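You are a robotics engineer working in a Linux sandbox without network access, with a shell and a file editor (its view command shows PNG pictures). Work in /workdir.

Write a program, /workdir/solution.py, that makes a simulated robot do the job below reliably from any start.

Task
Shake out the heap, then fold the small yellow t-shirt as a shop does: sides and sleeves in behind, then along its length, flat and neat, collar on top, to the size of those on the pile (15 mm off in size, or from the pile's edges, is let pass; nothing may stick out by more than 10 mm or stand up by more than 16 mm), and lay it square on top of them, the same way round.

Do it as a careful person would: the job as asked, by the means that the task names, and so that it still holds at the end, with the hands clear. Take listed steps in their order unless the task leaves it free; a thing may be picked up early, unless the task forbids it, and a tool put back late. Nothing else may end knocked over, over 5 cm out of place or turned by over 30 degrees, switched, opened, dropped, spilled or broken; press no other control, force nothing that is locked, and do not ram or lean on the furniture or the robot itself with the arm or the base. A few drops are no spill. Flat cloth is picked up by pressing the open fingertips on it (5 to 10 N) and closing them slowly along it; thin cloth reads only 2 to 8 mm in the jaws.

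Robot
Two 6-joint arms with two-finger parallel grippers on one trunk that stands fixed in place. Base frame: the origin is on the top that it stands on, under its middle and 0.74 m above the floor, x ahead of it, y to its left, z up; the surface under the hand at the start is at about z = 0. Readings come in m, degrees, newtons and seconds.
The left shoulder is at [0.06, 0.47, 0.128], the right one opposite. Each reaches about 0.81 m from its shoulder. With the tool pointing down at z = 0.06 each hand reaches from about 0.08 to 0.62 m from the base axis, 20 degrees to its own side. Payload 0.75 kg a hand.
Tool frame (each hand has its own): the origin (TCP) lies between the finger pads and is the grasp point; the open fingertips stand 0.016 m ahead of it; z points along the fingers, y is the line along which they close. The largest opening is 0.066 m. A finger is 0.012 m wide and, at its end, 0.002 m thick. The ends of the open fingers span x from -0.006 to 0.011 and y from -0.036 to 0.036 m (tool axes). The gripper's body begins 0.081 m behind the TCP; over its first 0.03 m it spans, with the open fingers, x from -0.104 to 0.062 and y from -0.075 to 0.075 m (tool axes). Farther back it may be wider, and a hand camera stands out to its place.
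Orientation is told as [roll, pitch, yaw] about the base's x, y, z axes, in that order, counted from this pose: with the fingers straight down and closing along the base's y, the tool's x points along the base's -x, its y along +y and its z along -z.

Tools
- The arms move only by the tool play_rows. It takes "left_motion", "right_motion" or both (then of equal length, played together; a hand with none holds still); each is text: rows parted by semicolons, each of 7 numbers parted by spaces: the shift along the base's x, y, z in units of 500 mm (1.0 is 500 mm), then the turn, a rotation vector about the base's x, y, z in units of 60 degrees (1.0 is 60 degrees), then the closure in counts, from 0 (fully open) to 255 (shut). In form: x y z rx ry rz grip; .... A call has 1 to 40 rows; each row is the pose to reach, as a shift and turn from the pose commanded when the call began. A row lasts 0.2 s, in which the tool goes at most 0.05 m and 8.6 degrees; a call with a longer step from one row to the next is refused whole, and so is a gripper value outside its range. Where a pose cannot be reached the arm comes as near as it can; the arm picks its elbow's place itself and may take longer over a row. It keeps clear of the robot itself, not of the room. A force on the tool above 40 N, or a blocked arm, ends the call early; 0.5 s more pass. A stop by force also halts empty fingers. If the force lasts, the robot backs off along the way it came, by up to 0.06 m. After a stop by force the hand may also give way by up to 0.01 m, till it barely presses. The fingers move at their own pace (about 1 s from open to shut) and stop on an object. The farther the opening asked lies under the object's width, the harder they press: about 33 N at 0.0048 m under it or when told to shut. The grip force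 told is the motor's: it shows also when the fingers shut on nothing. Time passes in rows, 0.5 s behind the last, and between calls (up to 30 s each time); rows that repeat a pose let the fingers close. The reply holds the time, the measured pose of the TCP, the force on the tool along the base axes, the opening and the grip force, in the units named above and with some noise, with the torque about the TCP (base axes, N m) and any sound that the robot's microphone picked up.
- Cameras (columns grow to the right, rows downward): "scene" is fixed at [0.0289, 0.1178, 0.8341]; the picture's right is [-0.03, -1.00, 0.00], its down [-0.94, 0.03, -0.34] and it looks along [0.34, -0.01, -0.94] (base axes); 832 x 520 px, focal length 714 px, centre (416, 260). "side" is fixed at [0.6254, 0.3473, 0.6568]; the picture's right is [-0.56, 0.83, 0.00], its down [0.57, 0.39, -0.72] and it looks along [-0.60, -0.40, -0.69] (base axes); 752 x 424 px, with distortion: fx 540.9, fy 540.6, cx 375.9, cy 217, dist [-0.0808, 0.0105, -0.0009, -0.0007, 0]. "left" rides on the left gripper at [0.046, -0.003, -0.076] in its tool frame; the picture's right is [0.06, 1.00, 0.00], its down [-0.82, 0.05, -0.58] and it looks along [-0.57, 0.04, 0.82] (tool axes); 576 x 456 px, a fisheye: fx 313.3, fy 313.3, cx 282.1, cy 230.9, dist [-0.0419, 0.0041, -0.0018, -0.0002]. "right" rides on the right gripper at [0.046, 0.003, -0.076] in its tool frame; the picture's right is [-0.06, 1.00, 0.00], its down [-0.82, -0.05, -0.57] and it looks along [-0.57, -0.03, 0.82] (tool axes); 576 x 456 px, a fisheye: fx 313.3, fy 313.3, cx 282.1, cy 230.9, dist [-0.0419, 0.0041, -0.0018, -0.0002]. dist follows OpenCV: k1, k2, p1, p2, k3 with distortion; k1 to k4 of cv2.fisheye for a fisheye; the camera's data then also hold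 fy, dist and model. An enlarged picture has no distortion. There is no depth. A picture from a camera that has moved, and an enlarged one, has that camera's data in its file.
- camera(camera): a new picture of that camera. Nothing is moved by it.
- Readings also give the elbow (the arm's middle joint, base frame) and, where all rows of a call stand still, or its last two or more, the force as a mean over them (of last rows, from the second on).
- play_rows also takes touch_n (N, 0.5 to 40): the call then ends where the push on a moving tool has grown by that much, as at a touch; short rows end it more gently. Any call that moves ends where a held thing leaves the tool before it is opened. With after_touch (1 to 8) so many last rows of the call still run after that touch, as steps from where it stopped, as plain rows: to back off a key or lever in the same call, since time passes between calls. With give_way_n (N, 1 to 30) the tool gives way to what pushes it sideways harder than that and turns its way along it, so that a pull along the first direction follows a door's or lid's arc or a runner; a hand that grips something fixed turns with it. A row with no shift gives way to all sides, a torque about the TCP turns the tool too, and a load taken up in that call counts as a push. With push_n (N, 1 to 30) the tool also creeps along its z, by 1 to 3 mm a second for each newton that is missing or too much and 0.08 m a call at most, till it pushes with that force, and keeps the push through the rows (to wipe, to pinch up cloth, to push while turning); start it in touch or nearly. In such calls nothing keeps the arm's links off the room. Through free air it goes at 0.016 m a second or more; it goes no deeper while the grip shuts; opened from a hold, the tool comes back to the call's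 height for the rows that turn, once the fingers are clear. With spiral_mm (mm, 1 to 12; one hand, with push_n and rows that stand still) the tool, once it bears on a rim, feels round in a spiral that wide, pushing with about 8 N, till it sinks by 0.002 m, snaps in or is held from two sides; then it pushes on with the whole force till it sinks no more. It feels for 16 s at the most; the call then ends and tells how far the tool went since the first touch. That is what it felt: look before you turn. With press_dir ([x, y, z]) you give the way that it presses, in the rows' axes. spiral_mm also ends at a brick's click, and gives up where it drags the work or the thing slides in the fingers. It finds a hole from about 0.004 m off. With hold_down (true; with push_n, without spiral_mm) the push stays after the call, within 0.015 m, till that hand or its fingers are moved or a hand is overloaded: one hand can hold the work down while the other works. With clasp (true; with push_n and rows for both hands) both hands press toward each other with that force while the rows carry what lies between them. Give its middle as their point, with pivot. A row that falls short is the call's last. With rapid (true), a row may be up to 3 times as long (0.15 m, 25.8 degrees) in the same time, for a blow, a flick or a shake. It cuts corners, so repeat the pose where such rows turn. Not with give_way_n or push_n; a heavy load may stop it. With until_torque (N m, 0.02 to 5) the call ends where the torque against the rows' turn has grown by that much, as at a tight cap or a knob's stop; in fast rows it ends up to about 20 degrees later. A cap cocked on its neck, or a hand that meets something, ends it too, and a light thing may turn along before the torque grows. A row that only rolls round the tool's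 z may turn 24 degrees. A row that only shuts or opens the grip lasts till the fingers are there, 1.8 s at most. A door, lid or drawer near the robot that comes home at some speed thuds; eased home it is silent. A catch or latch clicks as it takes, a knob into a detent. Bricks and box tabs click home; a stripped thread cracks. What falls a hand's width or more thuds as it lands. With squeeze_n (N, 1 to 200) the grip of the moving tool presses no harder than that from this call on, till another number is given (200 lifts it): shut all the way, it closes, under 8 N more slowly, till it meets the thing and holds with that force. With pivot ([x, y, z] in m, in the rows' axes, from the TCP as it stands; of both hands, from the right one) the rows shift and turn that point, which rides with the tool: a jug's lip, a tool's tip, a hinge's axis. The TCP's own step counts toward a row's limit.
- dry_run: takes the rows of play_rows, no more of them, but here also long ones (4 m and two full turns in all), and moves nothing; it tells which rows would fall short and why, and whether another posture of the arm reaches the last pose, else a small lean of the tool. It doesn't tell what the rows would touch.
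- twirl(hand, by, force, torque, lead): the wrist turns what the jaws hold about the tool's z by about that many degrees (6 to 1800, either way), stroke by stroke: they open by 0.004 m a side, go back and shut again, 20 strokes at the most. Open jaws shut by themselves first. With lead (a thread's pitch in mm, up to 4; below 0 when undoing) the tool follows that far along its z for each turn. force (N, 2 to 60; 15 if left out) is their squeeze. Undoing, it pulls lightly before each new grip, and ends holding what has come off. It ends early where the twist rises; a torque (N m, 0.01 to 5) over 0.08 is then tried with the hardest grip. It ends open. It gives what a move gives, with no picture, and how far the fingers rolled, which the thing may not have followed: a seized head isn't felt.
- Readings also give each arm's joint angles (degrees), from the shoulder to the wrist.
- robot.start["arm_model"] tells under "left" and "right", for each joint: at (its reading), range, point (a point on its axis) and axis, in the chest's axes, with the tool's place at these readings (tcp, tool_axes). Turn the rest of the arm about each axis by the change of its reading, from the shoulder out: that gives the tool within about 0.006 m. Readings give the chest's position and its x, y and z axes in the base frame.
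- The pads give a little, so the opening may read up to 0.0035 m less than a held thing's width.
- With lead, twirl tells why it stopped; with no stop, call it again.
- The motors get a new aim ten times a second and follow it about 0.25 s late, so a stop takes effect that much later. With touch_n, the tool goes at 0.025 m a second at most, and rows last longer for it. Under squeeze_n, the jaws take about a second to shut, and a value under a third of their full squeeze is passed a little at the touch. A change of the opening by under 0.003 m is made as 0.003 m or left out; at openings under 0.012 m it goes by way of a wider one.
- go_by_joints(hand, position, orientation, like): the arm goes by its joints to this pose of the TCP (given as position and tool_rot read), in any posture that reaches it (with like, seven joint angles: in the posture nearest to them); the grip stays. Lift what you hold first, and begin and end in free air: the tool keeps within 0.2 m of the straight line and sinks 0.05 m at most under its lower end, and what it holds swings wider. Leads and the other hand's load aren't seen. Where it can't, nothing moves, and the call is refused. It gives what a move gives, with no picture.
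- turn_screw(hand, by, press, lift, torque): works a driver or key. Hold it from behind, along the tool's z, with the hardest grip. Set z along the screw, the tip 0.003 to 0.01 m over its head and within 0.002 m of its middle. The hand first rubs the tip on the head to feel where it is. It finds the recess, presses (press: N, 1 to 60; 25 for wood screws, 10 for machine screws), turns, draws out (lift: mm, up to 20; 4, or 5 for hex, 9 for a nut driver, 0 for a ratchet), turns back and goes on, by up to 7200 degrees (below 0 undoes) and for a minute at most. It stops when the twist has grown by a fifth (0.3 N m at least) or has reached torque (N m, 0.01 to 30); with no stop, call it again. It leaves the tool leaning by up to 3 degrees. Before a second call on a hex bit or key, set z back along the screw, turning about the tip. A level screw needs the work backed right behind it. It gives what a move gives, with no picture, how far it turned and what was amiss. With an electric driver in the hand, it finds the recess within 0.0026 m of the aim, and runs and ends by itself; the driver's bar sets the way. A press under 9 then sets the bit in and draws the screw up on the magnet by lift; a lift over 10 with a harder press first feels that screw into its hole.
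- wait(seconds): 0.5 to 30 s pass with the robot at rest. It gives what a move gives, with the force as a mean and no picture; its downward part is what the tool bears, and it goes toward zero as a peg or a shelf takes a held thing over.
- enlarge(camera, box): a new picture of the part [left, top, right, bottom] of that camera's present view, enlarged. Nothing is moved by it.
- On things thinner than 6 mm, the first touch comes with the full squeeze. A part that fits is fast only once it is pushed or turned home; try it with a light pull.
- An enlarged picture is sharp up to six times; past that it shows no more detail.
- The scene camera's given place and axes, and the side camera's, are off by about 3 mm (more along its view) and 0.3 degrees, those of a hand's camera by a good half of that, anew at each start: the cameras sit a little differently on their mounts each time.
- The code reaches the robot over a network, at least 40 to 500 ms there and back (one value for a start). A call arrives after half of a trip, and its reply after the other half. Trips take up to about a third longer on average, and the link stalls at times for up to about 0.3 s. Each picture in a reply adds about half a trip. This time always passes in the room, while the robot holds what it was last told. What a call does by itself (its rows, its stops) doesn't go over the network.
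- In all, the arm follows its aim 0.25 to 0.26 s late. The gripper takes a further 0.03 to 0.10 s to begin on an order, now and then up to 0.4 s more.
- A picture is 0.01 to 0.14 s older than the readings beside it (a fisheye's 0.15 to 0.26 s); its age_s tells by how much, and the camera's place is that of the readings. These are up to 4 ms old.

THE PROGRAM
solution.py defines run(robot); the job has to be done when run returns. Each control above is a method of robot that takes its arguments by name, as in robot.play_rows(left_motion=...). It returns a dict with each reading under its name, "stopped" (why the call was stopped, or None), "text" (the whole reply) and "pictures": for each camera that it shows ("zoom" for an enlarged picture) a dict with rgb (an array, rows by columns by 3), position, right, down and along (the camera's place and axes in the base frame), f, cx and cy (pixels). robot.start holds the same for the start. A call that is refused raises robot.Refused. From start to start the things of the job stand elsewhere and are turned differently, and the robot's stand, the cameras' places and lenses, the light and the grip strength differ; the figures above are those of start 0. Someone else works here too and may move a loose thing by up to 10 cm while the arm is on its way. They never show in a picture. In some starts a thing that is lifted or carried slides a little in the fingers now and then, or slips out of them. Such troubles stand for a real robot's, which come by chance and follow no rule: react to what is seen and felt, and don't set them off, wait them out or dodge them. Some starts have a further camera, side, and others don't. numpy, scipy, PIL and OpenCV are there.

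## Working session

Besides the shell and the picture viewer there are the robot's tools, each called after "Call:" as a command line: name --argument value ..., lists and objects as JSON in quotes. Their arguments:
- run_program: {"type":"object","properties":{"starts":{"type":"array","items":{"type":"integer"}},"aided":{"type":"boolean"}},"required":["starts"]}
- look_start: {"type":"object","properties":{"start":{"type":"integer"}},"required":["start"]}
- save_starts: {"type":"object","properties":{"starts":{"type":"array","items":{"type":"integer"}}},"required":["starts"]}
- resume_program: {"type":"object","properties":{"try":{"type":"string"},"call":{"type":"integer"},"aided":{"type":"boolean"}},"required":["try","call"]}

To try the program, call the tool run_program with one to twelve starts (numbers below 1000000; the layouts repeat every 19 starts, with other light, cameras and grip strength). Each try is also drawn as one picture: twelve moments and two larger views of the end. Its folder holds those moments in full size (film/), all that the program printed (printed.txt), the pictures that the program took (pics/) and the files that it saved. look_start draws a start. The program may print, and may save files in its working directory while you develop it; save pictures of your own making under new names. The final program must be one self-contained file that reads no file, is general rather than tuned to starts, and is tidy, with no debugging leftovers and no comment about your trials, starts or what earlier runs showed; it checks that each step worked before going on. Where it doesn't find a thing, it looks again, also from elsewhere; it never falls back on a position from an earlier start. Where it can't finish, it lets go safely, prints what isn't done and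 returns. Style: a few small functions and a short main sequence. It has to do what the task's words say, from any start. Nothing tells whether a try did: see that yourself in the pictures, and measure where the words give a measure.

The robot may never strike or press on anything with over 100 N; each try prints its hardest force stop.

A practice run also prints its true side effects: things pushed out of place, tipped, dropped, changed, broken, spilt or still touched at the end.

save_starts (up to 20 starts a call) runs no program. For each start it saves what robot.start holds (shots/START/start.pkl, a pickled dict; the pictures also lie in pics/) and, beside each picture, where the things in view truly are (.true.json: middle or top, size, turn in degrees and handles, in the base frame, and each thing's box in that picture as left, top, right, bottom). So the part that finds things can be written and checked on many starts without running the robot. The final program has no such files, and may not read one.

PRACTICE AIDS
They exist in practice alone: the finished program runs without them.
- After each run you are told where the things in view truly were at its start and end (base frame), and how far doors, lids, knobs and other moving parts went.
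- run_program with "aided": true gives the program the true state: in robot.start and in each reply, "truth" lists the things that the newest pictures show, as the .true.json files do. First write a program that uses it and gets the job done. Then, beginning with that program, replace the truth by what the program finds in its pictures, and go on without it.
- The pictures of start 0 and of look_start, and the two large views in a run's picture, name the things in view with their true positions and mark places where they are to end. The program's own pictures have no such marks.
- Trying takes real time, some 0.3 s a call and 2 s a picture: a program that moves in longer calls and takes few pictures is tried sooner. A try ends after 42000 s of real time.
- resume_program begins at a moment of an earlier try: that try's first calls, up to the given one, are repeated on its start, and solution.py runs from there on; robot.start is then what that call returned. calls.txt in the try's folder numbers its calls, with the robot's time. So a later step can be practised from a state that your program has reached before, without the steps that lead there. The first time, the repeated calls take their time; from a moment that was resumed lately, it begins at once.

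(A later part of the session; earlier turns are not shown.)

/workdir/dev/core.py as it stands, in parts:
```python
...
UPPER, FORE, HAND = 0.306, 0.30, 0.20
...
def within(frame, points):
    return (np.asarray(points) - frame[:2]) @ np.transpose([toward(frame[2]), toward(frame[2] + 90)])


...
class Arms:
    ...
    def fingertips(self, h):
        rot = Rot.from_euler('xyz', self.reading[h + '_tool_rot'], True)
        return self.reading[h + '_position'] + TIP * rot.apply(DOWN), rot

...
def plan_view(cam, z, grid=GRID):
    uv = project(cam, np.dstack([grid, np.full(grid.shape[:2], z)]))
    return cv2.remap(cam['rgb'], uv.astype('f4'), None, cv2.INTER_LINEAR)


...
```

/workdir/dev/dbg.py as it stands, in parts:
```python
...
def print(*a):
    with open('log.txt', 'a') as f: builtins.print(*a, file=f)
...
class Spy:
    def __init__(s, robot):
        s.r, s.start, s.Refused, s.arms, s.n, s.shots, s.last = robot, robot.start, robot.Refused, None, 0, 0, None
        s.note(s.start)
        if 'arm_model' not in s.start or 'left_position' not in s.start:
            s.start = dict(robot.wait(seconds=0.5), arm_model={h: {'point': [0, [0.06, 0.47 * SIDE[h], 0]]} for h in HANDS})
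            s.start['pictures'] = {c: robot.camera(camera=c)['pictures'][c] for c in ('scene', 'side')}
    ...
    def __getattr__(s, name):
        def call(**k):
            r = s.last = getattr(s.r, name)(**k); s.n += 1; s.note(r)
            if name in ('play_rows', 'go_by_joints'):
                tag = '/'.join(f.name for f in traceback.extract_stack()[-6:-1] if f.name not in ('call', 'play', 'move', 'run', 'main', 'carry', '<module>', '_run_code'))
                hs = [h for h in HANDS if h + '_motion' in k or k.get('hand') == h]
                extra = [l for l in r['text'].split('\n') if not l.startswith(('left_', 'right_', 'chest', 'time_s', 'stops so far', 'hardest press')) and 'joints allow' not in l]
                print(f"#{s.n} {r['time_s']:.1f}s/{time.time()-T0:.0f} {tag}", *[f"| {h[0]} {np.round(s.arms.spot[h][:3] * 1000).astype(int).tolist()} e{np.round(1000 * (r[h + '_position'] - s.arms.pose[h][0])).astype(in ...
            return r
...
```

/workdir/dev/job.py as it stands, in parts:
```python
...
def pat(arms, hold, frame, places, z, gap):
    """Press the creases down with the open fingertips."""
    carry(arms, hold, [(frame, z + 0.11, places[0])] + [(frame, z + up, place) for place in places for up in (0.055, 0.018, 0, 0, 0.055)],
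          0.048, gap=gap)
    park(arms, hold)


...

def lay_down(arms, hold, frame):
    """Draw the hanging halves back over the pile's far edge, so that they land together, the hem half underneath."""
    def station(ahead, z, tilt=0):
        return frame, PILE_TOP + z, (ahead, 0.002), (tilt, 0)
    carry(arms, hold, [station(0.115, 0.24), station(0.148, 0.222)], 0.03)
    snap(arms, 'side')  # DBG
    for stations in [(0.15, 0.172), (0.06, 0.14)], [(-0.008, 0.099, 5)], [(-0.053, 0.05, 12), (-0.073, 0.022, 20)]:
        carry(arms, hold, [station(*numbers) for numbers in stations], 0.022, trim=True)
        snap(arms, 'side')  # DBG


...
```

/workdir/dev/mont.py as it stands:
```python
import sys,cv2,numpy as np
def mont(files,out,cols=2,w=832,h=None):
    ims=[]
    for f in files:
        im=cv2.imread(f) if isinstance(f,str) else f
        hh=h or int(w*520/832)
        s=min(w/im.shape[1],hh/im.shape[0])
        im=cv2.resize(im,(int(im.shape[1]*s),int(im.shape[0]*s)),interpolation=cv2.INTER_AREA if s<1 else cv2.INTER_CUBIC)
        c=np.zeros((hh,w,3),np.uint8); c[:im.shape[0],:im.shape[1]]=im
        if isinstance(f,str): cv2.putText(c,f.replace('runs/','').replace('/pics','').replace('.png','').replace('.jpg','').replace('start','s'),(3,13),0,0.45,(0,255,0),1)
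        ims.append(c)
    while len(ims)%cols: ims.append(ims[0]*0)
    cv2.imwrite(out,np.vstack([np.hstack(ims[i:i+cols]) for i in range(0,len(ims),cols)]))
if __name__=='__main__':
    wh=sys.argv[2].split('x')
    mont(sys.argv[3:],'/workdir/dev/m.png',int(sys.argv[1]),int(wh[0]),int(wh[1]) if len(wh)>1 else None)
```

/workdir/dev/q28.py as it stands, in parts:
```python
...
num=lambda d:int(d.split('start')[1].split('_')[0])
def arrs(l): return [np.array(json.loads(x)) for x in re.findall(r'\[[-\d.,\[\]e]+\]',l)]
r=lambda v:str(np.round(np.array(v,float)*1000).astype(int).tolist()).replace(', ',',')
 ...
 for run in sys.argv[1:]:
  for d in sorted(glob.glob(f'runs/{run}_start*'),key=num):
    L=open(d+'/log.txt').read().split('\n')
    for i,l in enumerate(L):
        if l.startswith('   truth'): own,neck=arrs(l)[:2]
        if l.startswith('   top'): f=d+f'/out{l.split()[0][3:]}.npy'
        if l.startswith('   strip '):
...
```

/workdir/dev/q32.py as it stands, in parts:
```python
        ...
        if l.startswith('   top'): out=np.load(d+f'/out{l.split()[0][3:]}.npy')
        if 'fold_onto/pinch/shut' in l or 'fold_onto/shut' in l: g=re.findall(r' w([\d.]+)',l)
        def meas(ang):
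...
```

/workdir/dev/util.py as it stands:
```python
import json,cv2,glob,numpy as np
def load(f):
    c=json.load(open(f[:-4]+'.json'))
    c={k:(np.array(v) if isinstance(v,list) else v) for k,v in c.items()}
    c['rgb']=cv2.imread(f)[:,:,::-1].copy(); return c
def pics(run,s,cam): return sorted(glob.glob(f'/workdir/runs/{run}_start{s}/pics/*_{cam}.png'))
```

View /workdir/dev/m.png

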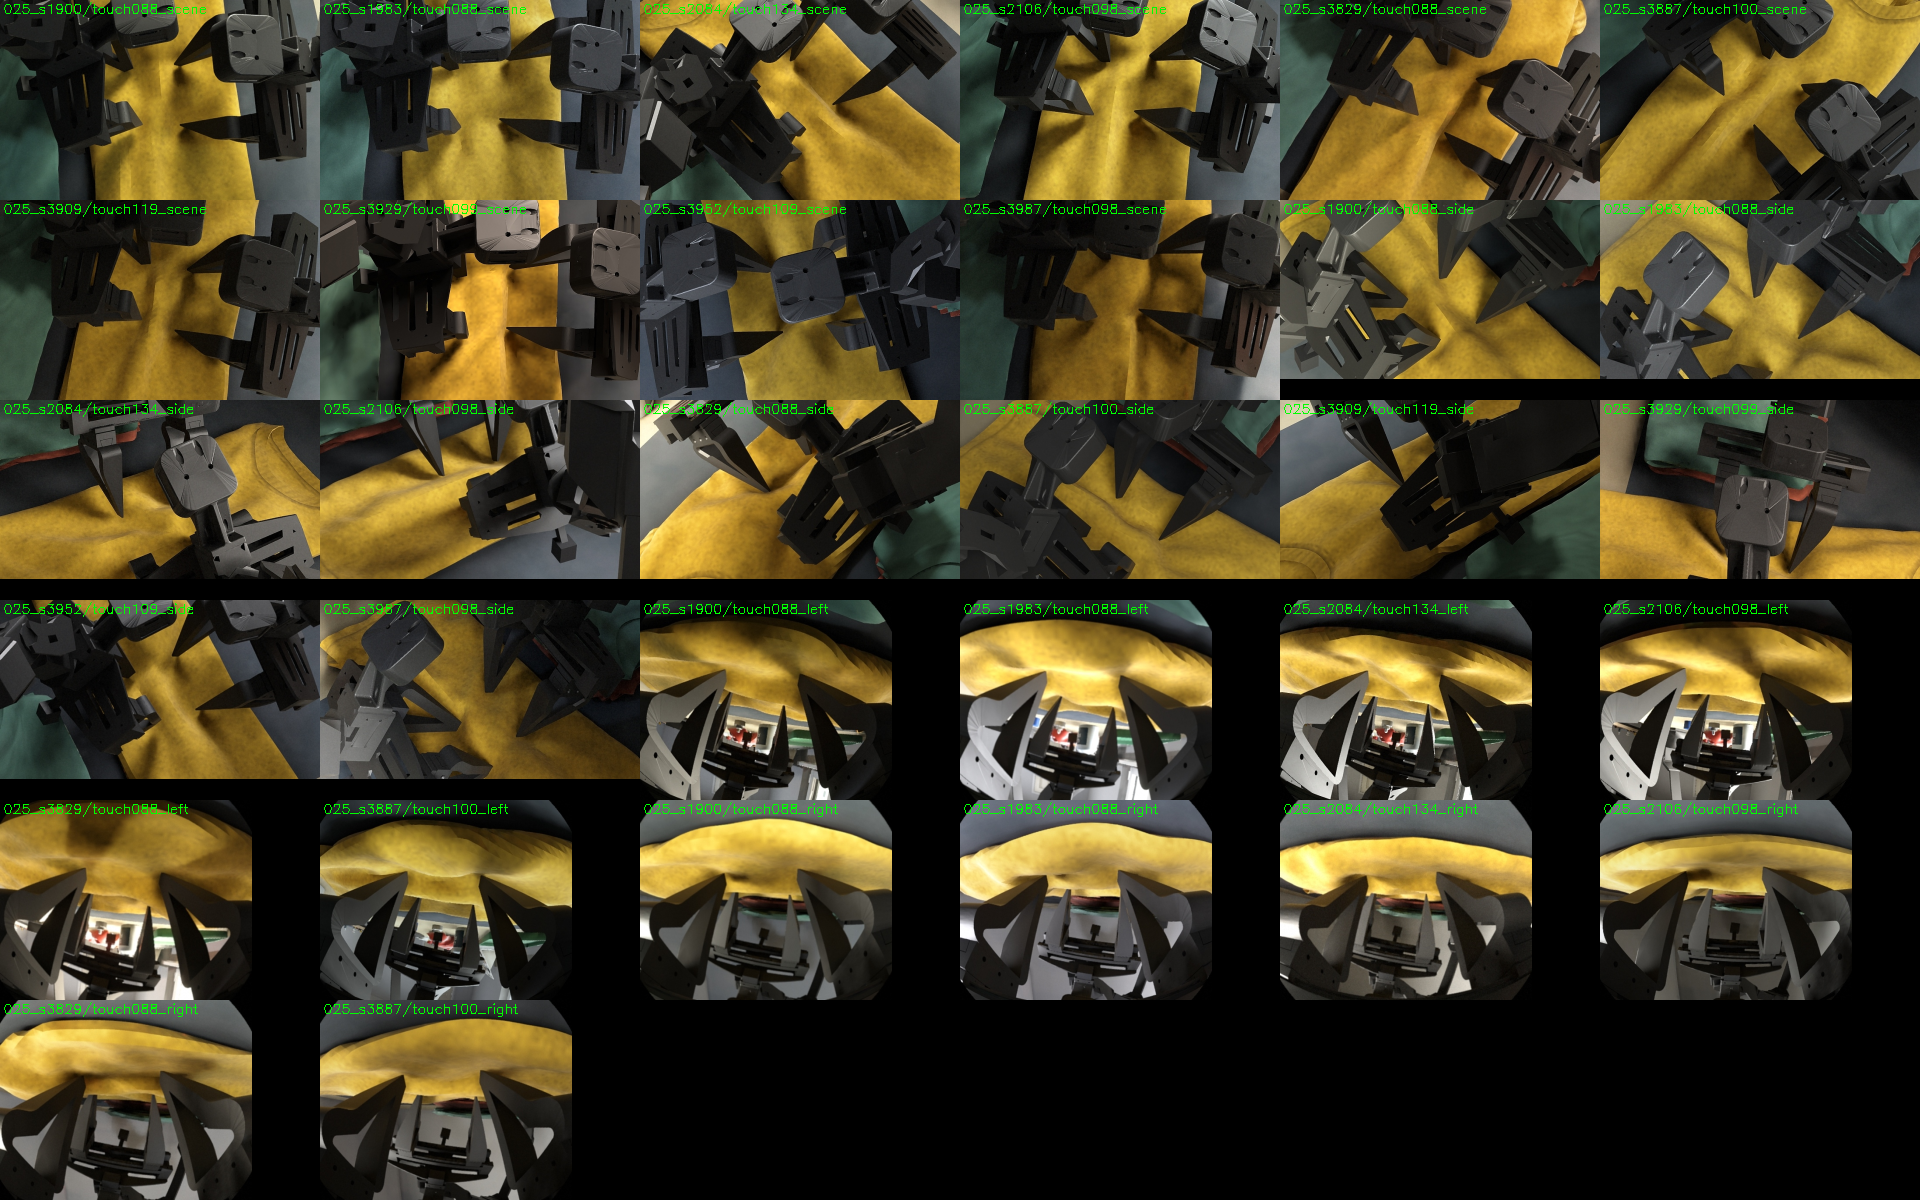

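```bash
cd /workdir; cat > dev/q33.py <<'E'
from q28 import *
R=[]
for run in sys.argv[1:]:
  for d in sorted(glob.glob(f'runs/{run}_start*'),key=num):
    L=open(d+'/log.txt').read().split('\n')
    for i,l in enumerate(L):
        if l.startswith('   truth'): own,neck=arrs(l)[:2]
        if l.startswith('   top'): out=np.load(d+f'/out{l.split()[0][3:]}.npy')
        def rel(l):
            a=arrs(l); return a[0]+a[1]-a[3]-a[4]
        if 'fold_onto/pinch/shut' in l and l.count('|')==2: g=re.findall(r' w([\d.]+)',l); p0=rel(l); lay=[]
        if ' lay_down' in l: lay.append(rel(l))
        if l.startswith('   settle left'): sl=arrs(l)[1][0]
        if l.startswith('   settle right'): sr=arrs(l)[1][0]
        if l.startswith('   strip1'):
            st=arrs(l); n0=within(st[0],neck[:2]); h0=within(st[0],own[:2,:2]).mean(0); q=within(st[0],out); w0=np.ptp(q[abs(q[:,0])<.03,1])
        if l.startswith('   packet '):
            a=arrs(l); n1=within(a[-1],neck[:2]); h1=within(a[-1],own[:2,:2]).mean(0); q=within(a[-1],out)
            b=q[abs(q[:,0]-q[:,0].min()-.03)<.01,1]; c=(b.max()+b.min())/2
            dx=within((0,0,st[0][2]),p0[:2])[0]
            print(run[1:],num(d),'skew',r((h1-n1-h0+n0)[1]),'neck',r(n1[1]-c-n0[1]),'hem',r(h1[1]-c-h0[1]),'n0',r(n0[1]),'w0',r(w0),'W',r(a[1][::-1]),'dx',round(dx),p0[1:],round(st[0][2],1),'roll',round(sl),round(sr),*[str(x.tolist()).replace(' ','') for x in lay[-4:]])
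E
python3 dev/q33.py 024 025 026
```

```text
24 1900 skew 12 neck -1 hem 11 n0 -23 w0 157 W [186,201] dx 5 [34 -6] 0.0 roll 1 1
24 1983 skew 15 neck 3 hem 17 n0 -10 w0 156 W [181,209] dx 1 [33 -1] 1.0 roll -1 -3
24 2084 skew -1 neck 8 hem 7 n0 9 w0 157 W [174,202] dx 1 [33 -6] 2.3 roll 0 0
24 2106 skew -13 neck -2 hem -15 n0 1 w0 163 W [177,205] dx 3 [32  7] 1.3 roll -4 0
24 3829 skew 1 neck 7 hem 7 n0 4 w0 157 W [187,205] dx -2 [30 -6] 0.9 roll 3 -1
24 3863 skew 29 neck -12 hem 18 n0 -1 w0 152 W [182,221] dx 2 [32  3] 4.5 roll 2 1
24 3929 skew 11 neck -9 hem 2 n0 17 w0 152 W [176,232] dx -1 [32 -4] -1.4 roll 1 1
24 3950 skew -4 neck 16 hem 13 n0 -1 w0 154 W [182,203] dx 2 [31 -3] 0.9 roll 1 -4
24 3952 skew 21 neck -4 hem 17 n0 -1 w0 143 W [166,208] dx 1 [34 -5] 0.0 roll 1 1
24 3987 skew 6 neck -10 hem -4 n0 4 w0 157 W [174,197] dx 4 [34  7] 1.8 roll -4 1
25 2084 skew -12 neck 6 hem -6 n0 10 w0 149 W [171,200] dx 3 [35 -7] 0.7 roll 0 1 [-2,37,-1] [3,29,17] [2,36,0] [-3,41,-8]
25 2106 skew -1 neck 4 hem 3 n0 -6 w0 150 W [170,211] dx 1 [33  7] 0.0 roll -3 0 [0,33,13] [5,32,15] [0,36,1] [1,34,-13]
25 3829 skew 11 neck -8 hem 3 n0 15 w0 163 W [182,198] dx 0 [31 -5] -1.6 roll 2 0 [-4,37,0] [0,31,8] [-1,35,3] [-1,38,-2]
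25 3909 skew 18 neck -14 hem 4 n0 10 w0 156 W [188,202] dx 0 [32 -4] 1.7 roll 3 0 [1,35,-4] [2,34,16] [0,34,5] [-7,43,-5]
25 3929 skew 29 neck -17 hem 12 n0 10 w0 152 W [163,203] dx 1 [31 -1] -1.0 roll 1 0 [1,33,3] [0,34,11] [-1,36,5] [1,36,-8]
25 3987 skew 13 neck 4 hem 17 n0 6 w0 160 W [180,203] dx 2 [34  7] 0.9 roll -3 1 [3,31,8] [-2,34,14] [0,36,5] [3,32,-8]
26 5701 skew 15 neck 7 hem 21 n0 -13 w0 167 W [202,209] dx 3 [31  7] 0.5 roll -2 3 [3,39,15] [5,39,15] [0,41,1] [6,40,-6]
26 5701 skew 9 neck 9 hem 18 n0 -2 w0 163 W [208,209] dx 1 [32  8] 1.2 roll -2 3 [5,39,14] [1,38,12] [3,40,2] [9,40,-9]
26 5835 skew 13 neck -16 hem -4 n0 1 w0 150 W [192,212] dx 1 [35  6] 0.8 roll 1 3 [5,37,11] [-1,41,11] [-2,43,3] [5,41,-5]
26 5835 skew 4 neck -10 hem -6 n0 5 w0 154 W [178,209] dx 4 [33  6] -0.5 roll 1 3 [7,33,14] [-1,39,13] [1,42,2] [5,40,-6]
26 5969 skew 44 neck -14 hem 30 n0 -20 w0 164 W [217,210] dx 4 [35  1] 0.2 roll -2 -3 [1,33,10] [-1,44,10] [2,42,-2] [-3,40,-9]
26 5969 skew 22 neck -18 hem 4 n0 -2 w0 167 W [212,205] dx 3 [34  1] -2.1 roll -1 -2 [0,37,7] [-2,43,14] [0,42,-1] [-1,42,-5]
26 6103 skew 20 neck -38 hem -18 n0 -10 w0 158 W [185,218] dx 3 [34 -2] 1.8 roll 2 -2 [1,35,1] [0,41,15] [-2,39,3] [-1,46,-4]
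26 6237 skew 4 neck 2 hem 6 n0 4 w0 149 W [178,210] dx -1 [34 -7] -0.6 roll 2 -1 [-1,40,1] [1,40,12] [-2,40,1] [0,44,-6]
26 6237 skew 19 neck 0 hem 20 n0 -2 w0 160 W [193,212] dx -1 [35 -7] 2.3 roll 3 0 [0,40,-4] [1,40,15] [-1,41,1] [-2,43,-3]
26 6371 skew 11 neck -26 hem -14 n0 12 w0 157 W [192,228] dx 4 [34 -1] 5.4 roll 4 0 [-1,39,5] [3,38,16] [1,39,1] [0,46,-5]
26 6371 skew -17 neck -2 hem -19 n0 10 w0 146 W [188,228] dx 3 [33  4] 0.9 roll 1 1 [2,35,5] [4,32,10] [2,37,4] [7,46,-4]
26 6506 skew -2 neck -14 hem -16 n0 8 w0 157 W [174,214] dx 3 [35  5] 2.1 roll 0 -4 [0,37,7] [-1,44,19] [0,39,1] [-3,44,-9]
26 6506 skew 36 neck -28 hem 8 n0 3 w0 163 W [192,207] dx 2 [33  7] 6.3 roll 0 -3 [4,33,8] [-1,46,19] [0,43,3] [-1,44,-4]
26 6640 skew 18 neck 3 hem 21 n0 -10 w0 163 W [195,209] dx 4 [32  3] -0.4 roll -1 1 [-1,35,8] [-1,38,11] [0,40,4] [2,40,0]
26 6640 skew 12 neck 18 hem 30 n0 7 w0 153 W [184,210] dx 5 [34  3] 0.6 roll -1 3 [-1,40,6] [2,38,13] [-2,41,4] [1,41,-1]
26 6782 skew 19 neck -45 hem -26 n0 -20 w0 166 W [192,222] dx 0 [34 -9] 1.9 roll 1 -3 [-3,39,-4] [3,40,19] [-1,39,1] [-6,45,-7]
26 6782 skew 21 neck -23 hem -2 n0 -14 w0 155 W [199,213] dx 1 [34 -5] 4.5 roll 1 -2 [0,40,-2] [0,41,18] [1,40,3] [-4,45,-8]
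26 7042 skew -15 neck -6 hem -22 n0 -54 w0 163 W [196,208] dx 4 [35 -8] 1.8 roll -1 0 [-1,38,-7] [3,39,17] [1,42,5] [-2,44,-6]
26 7180 skew -5 neck -14 hem -20 n0 -33 w0 158 W [193,222] dx -1 [33 -4] 3.4 roll -1 -4 [1,39,-2] [-1,40,17] [-1,40,6] [-4,44,-5]
26 7180 skew 6 neck 0 hem 7 n0 -33 w0 155 W [202,214] dx 0 [29 -4] 2.4 roll -1 -4 [-2,38,1] [2,40,11] [-3,40,5] [-4,47,-3]
```

```bash
cd /workdir; cat dev/q9.py | head -50; cat > dev/q34.py <<'E'
from q30 import *
import pickle
from scipy.spatial.transform import Rotation as Rot
ims=[]
for f in sorted(glob.glob('runs/02[45]*/touch*.pkl'),key=lambda f:(num(f.split('/')[1]),f)):
    o=pickle.load(open(f,'rb')); c=o['scene']; c['rgb']=cv2.imread(f[:-4]+'_scene.jpg'); R=o['reading']
    mid=(o['spots']['left'][:2]+o['spots']['right'][:2])/2; step=.00033
    G=mid+np.dstack(np.mgrid[.05:-.05:-step,.055:-.055:-step]); im=S.plan_view(c,0.003,G); im=(im*(170/np.percentile(im[...,2],80))).clip(0,255).astype('u1')
    for h in S.HANDS:
        rot=Rot.from_euler('xyz',R[h+'_tool_rot'],True)
        for s in 1,-1:
            p=R[h+'_position']+rot.apply([0,s*(R[h+'_grip_width']/2+.001),-.016]); uv=((mid+(.05,.055)-p[:2])/step)[::-1]
            cv2.drawMarker(im,tuple(int(v) for v in uv),(255,0,255),0,30,1)
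    cv2.putText(im,f.split('/')[1].replace('_start',' '),(5,290),0,.7,(255,255,0),2); ims.append(im)
mont(ims,'dev/m.png',5,334,304)
E
python3 dev/q34.py
```

```text
import glob,json,numpy as np,sys,cv2,re
sys.path.insert(0,'/workdir'); import solution as S
from solution import *
from builtins import print
from util import load
from mont import mont
def hand_error(cam, tips, patch, z, clear=45):
    r, g, b = channels(cam['rgb'], 1)
    mask = ((np.minimum(r, g) - b) / (np.maximum(r, g) + 12) > 0.33) & (g > 0.45 * r) & (g < 1.1 * r)
    uv = np.argwhere(mask & ~ndimage.binary_erosion(mask, border_value=1))[::3, ::-1] - [cam['cx'], cam['cy']]
    uv = uv[(dist(uv, 0) < 280) & ((uv[:, 1] < -80) | (abs(uv[:, 0]) < clear))] / cam['f']
    xy = cv2.fisheye.undistortPoints(uv[None], np.eye(3), np.array(cam['dist']))[0]
    rays = xy @ [cam['right'], cam['down']] + cam['along']
    rays = rays[unit(rays)[:, 2] < -0.3]
    def seen(e):
        turn = Rot.from_rotvec(e[3:])
        eye, way = tips + e[:3] + turn.apply(cam['position'] - tips), turn.apply(rays)
        return (eye + way * (z - eye[2]) / way[:, 2:])[:, :2]
    weight = -unit(rays)[:, 2]
    e = np.zeros(6)
    for scale in 0.008, 0.002:
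        e = optimize.least_squares(lambda e: np.r_[np.arctan(weight * patch.off(seen(e)) / scale), 2 * e / [0.008, 0.008, 0.005, 0.05, 0.05, 0.05]], e, diff_step=1e-3, x_scale=[1,1,1,8,8,8]).x
    return e, np.mean(abs(weight * patch.off(seen(e))) < 0.003), seen(e), seen(0*e)
ims=[]
for st in sys.argv[1:]:
    fs=sorted(glob.glob(f'runs/015_start{st}/pics/*.png'))
    hands=[f for f in fs if ('left' in f or 'right' in f) and '/000' not in f]
    num=lambda f:int(f.split('/')[-1][:3])
    pairs=[(a,b) for a,b in zip(hands,hands[1:]) if num(b)==num(a)+1 and a[-8:]!=b[-8:]]
    first=[f for f in fs if 'scene' in f][1]
    for p in pairs:
        if abs(load(p[0])['right'][0])>0.7: continue
        sc=[f for f in fs if 'scene' in f and f<p[0]][-1]
        P=S.Patch(S.yellow(S.plan_view(load(sc),0.004),S.plan_view(load(first),0.004)))
        for f in p:
            c=load(f); s=1 if 'left' in f else -1
            T=np.array([[.06*s,1,0],[-.82,.05*s,-.575],[-.57,.035*s,.82]]); R=np.array([c['right'],c['down'],c['along']]).T@np.linalg.inv(T.T)
            tips=c['position']+R@[-.046,.003*s,.092]
            e,ok,q,q0=hand_error(c,tips,P,0.004)
            print(st,f[-13:-4],np.round(tips*1000).astype(int),np.round(e[:3]*1000).astype(int),np.round(np.degrees(e[3:]),1),round(ok,2),len(q))
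            im=S.plan_view(load(sc),0.004)[:,:,::-1].copy()
            for Q,col in (q0,(0,0,255)),(q,(255,255,255)):
                for x in Q: cv2.circle(im,tuple(int(v) for v in S.to_map(x)),2,col,-1)
            u,v=S.to_map(tips[:2]).astype(int); cv2.circle(im,(int(u),int(v)),5,(0,255,0),-1)
            ims.append(cv2.getRectSubPix(im,(300,300),(float(u),float(v-50))))
mont(ims,'dev/m.png',8,200,200)
```

View /workdir/dev/m.png

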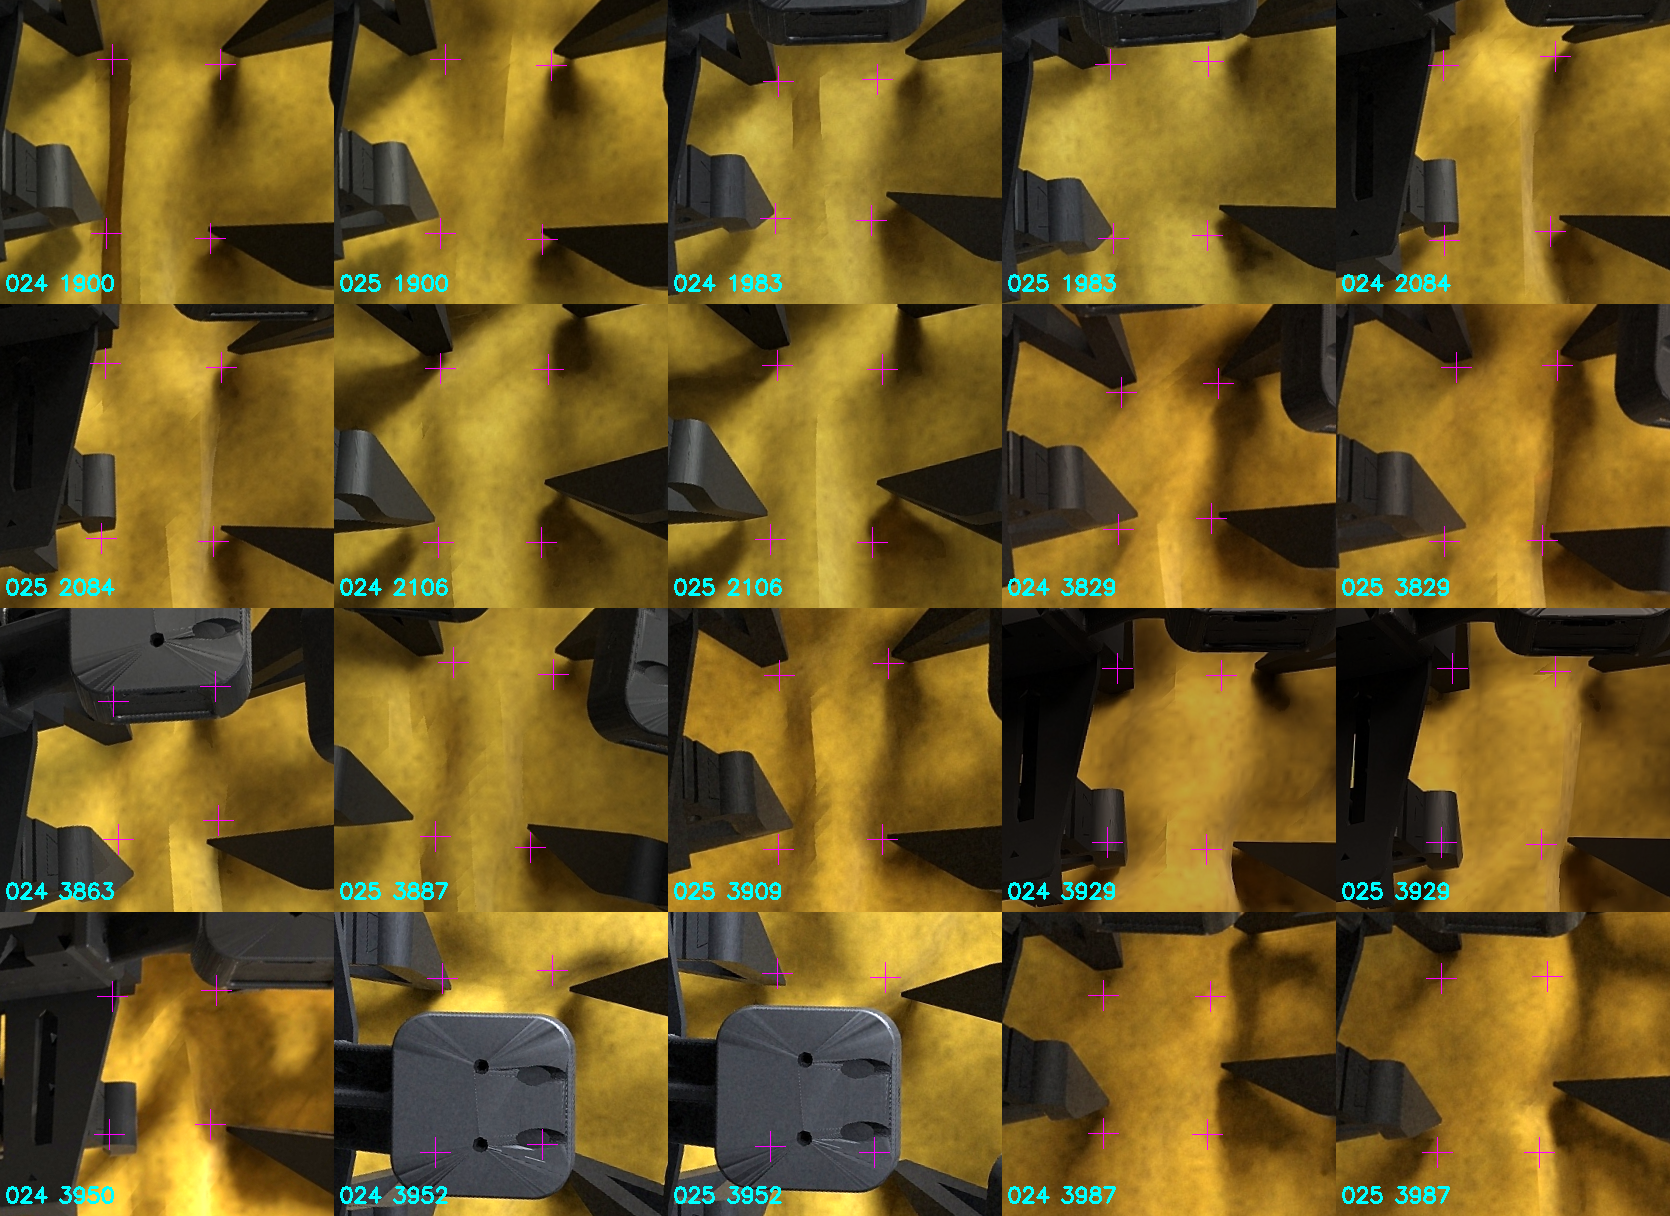

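```bash
cd /workdir
python3 dev/q22.py 026 | grep -v "packet\|FAILED" | cut -c1-75; python3 - <<'E'
import glob,json,numpy as np
P={}
for f in glob.glob('/workdir/runs/*/pics/000_scene.json')+glob.glob('/workdir/shots/*/pics/*scene.json'):
    c=json.load(open(f)); 
    if 'position' in c: P[tuple(np.round(c['position'],2).tolist())]=1
print(len(P),sorted(P))
E
```

```text
== 5701 [0]
  103s 04 THH FACE True True
  168s 06  strip 0.006 [386,164] [151,159,161] w [155,161,160,159,150] neck
  423s 19 TCH FACE True True
  485s 21  strip 0.003 [390,169] [154,159,169] w [166,160,158,159,154] neck
== 5835 [0]
  78s 03 TH FACE True True
  147s 05  strip 0.005 [391,148] [138,141,146] w [139,139,140,142,148] neck
  467s 21 TTCH FACE True True
  534s 23  strip 0.003 [390,155] [143,151,155] w [152,154,152,150,143] neck
== 5969 [0]
  117s 04 TCH FACE True True
  191s 06  strip 0.003 [394,160] [149,155,159] w [151,159,156,155,148] neck
  494s 20 TCH FACE True True
  567s 22  strip 0.002 [396,163] [155,158,160] w [158,158,160,158,156] neck
== 6103 [0]
  273s 10 TCHHHTCH FACE False False
  358s 13 H FACE True True
  424s 15  strip 0.01 [395,156] [146,149,155] w [143,146,152,150,148] neck 
  706s 30 TTH FACE False False
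  820s 33 HH    CAPPED
== 6237 [0]
  159s 06 TTCH FACE False False
  234s 09 H FACE True True
  306s 11  strip 0.003 [389,147] [141,143,146] w [145,141,143,143,145] neck
  558s 25 TCH FACE True True
  622s 27  strip 0.01 [391,164] [148,154,163] w [148,150,151,158,161] neck 
== 6371 [0]
  264s 11 TTTTCH FACE False False
  342s 14 H FACE True True
  404s 16  strip 0.002 [388,156] [141,151,156] w [151,155,155,148,140] neck
  656s 30 TCH FACE True True
  720s 32  strip 0.006 [390,148] [137,141,146] w [146,141,141,140,144] neck
== 6506 [0]
  102s 04 THH FACE True True
  160s 06  strip 0.008 [396,159] [141,149,155] w [157,144,148,151,155] neck
  462s 22 TTCH FACE False False
  542s 25 H FACE True True
  600s 27  strip 0.002 [393,172] [147,158,171] w [146,149,156,164,169] neck
== 6640 [0]
  71s 03 TH FACE True True
  136s 05  strip 0.007 [392,163] [142,153,161] w [163,156,154,151,143] neck
  372s 18 TCH FACE True True
  437s 20  strip 0.005 [402,153] [146,148,151] w [150,147,149,148,148] neck
  576s 28  Not done: stopped in row 4 (left hand): the force on the tool pa
== 6782 [0]
  101s 04 THH FACE True True
  164s 06  strip 0.01 [386,159] [153,154,157] w [155,154,154,154,155] neck 
  431s 20 TCH FACE True True
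  498s 22  strip 0.011 [390,162] [149,154,161] w [157,150,151,153,160] neck
== 6897 [0]
  166s 06 TCH FACE True True
  199s 07  Shaking out again: the first side is not folded straight.
  807s 32 TCTCTTTTTTTTTC    CAPPED
== 7042 [0]
  84s 03 TH FACE True True
  156s 05  strip 0.002 [394,163] [149,156,161] w [162,153,156,160,150] neck
  464s 19 TCH FACE True True
  541s 21  strip 0.009 [394,196] [159,171,193] w [177,175,166,173,164] neck
  541s 21  Shaking out again: the sides are not folded in evenly.
  810s 30 TTT    CAPPED
== 7180 [0]
  166s 07 TTCH FACE False False
  244s 10 H FACE True True
  306s 12  strip 0.004 [391,156] [137,149,155] w [155,150,149,149,138] neck
  556s 26 TCH FACE True True
  618s 28  strip 0.009 [394,165] [147,154,158] w [160,152,150,159,155] neck
79 [(-0.1, 0.12, 1.16), (-0.05, 0.17, 0.85), (-0.03, 0.06, 0.81), (-0.03, 0.13, 0.81), (-0.02, 0.03, 0.81), (-0.02, 0.07, 0.86), (-0.01, 0.05, 0.82), (-0.01, 0.07, 0.82), (-0.01, 0.09, 0.81), (-0.01, 0.24, 0.8), (-0.0, -0.04, 0.8), (0.0, 0.04, 0.82), (-0.0, 0.07, 0.83), (0.0, 0.12, 0.82), (0.0, 0.19, 0.86), (-0.0, 0.19, 0.87), (0.01, 0.02, 0.83), (0.01, 0.09, 0.82), (0.01, 0.2, 0.83), (0.02, 0.06, 0.82), (0.02, 0.21, 0.87), (0.03, -0.01, 0.82), (0.03, 0.12, 0.83), (0.03, 0.16, 0.83), (0.03, 0.2, 0.83), (0.04, 0.02, 0.83), (0.05, 0.02, 0.83), (0.05, 0.05, 0.84), (0.05, 0.07, 0.84), (0.06, -0.05, 0.82), (0.06, 0.09, 0.86), (0.06, 0.13, 0.84), (0.06, 0.13, 0.85), (0.06, 0.2, 0.84), (0.06, 0.2, 0.89), (0.06, 0.26, 0.82), (0.07, 0.1, 0.84), (0.07, 0.2, 0.85), (0.08, 0.03, 0.84), (0.08, 0.05, 0.84), (0.08, 0.05, 0.86), (0.08, 0.11, 0.84), (0.08, 0.11, 0.85), (0.08, 0.16, 0.85), (0.09, 0.03, 0.84), (0.09, 0.18, 0.87), (0.09, 0.19, 0.86), (0.1, 0.05, 0.84), (0.1, 0.05, 0.85), (0.1, 0.12, 0.85), (0.1, 0.16, 0.85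), (0.11, -0.05, 0.83), (0.11, 0.07, 0.84), (0.11, 0.07, 0.85), (0.11, 0.12, 0.88), (0.11, 0.14, 0.85), (0.11, 0.15, 0.85), (0.11, 0.22, 0.85), (0.11, 0.25, 0.85), (0.12, -0.0, 0.85), (0.12, 0.07, 0.85), (0.13, 0.0, 0.85), (0.13, 0.01, 0.85), (0.13, 0.03, 0.87), (0.13, 0.06, 0.86), (0.13, 0.24, 0.92), (0.14, 0.23, 0.87), (0.16, -0.12, 0.82), (0.16, 0.11, 0.85), (0.16, 0.13, 0.88), (0.17, 0.0, 0.87), (0.17, 0.07, 0.87), (0.17, 0.13, 0.88), (0.18, 0.06, 0.86), (0.21, 0.1, 0.89), (0.28, 0.13, 0.86), (0.31, 0.03, 0.85), (0.44, 0.06, 0.82), (0.49, 0.18, 0.81)]
```

```bash
cd /workdir; python3 dev/mont.py 9 210x204 $(ls runs/026_start6897/top*.jpg | head -45); grep "fit \|rope" runs/026_start6897/log.txt | cut -c1-140 | head -60
```

```text
   fit [0.362,0.171,66.359] [0.912,0.222,0.0,0.0,0.0] [0.578,-0.067,-19.359] [0.464,0.333] 0.028
   rope 0.204
   rope 0.321
   rope 0.383
   fit [0.413,-0.095,-130.742] [0.912,0.667,0.4,0.306,0.0] [0.719,0.147,24.171] [0.643,0.708] 0.065
   fit [0.64,0.027,-6.064] [0.0,0.056,0.267,1.0,1.0] [0.64,0.027,-5.737] [1.0,1.0] 0.092
   fit [0.515,0.033,-0.315] [1.0,1.0,0.133,0.889,1.0] [0.511,0.044,1.355] [1.0,1.0] 0.113
   fit [0.513,-0.005,-0.086] [1.0,0.611,0.5,0.5,0.792] [0.509,0.001,1.046] [0.5,0.792] 0.091
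   rope 0.337
   fit [0.405,-0.088,-131.792] [1.0,0.889,0.467,0.25,0.0] [0.713,0.137,20.743] [0.643,0.75] 0.068
   fit [0.326,-0.075,-142.8] [0.676,0.5,0.5,0.222,0.0] [0.667,0.064,6.126] [0.536,0.542] 0.074
   rope 0.353
   fit [0.341,-0.01,-151.115] [0.912,0.5,0.3,0.361,0.0] [0.693,0.173,29.297] [0.643,0.708] 0.07
   fit [0.404,-0.202,-91.456] [0.0,0.0,0.0,0.833,0.875] [0.646,0.148,15.986] [0.571,0.75] 0.078
   rope 0.36
   fit [0.606,-0.114,-62.903] [0.206,0.5,0.233,0.444,0.875] [0.609,-0.113,-62.068] [0.571,0.833] 0.079
   rope 0.393
   fit [0.41,-0.116,-127.325] [0.559,0.333,0.033,0.333,0.208] [0.812,0.063,-1.364] [0.179,0.458] 0.052
   rope 0.379
   fit [0.613,-0.113,-59.73] [0.118,0.278,0.233,0.583,0.875] [0.7,0.214,30.122] [0.571,0.667] 0.079
   rope 0.379
   fit [0.354,0.076,160.623] [0.529,0.5,0.367,0.333,0.0] [0.811,0.088,10.899] [0.286,0.542] 0.054
   rope 0.377
   fit [0.614,-0.117,-60.499] [0.118,0.111,0.2,0.528,0.917] [0.704,0.216,30.906] [0.571,0.625] 0.077
   rope 0.375
   fit [0.606,-0.13,-63.52] [0.206,0.278,0.067,0.472,0.917] [0.613,-0.127,-61.474] [0.607,0.958] 0.073
   rope 0.368
   fit [0.323,0.162,138.147] [0.588,0.5,0.367,0.278,0.083] [0.713,0.208,28.462] [0.536,0.583] 0.072
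   rope 0.336
   fit [0.55,-0.133,-71.501] [0.5,0.167,0.133,0.528,0.625] [0.703,0.148,14.922] [0.536,0.667] 0.083
   rope 0.349
   fit [0.371,0.212,131.42] [1.0,1.0,0.567,0.139,0.167] [0.679,0.008,-17.345] [0.429,0.708] 0.082
```

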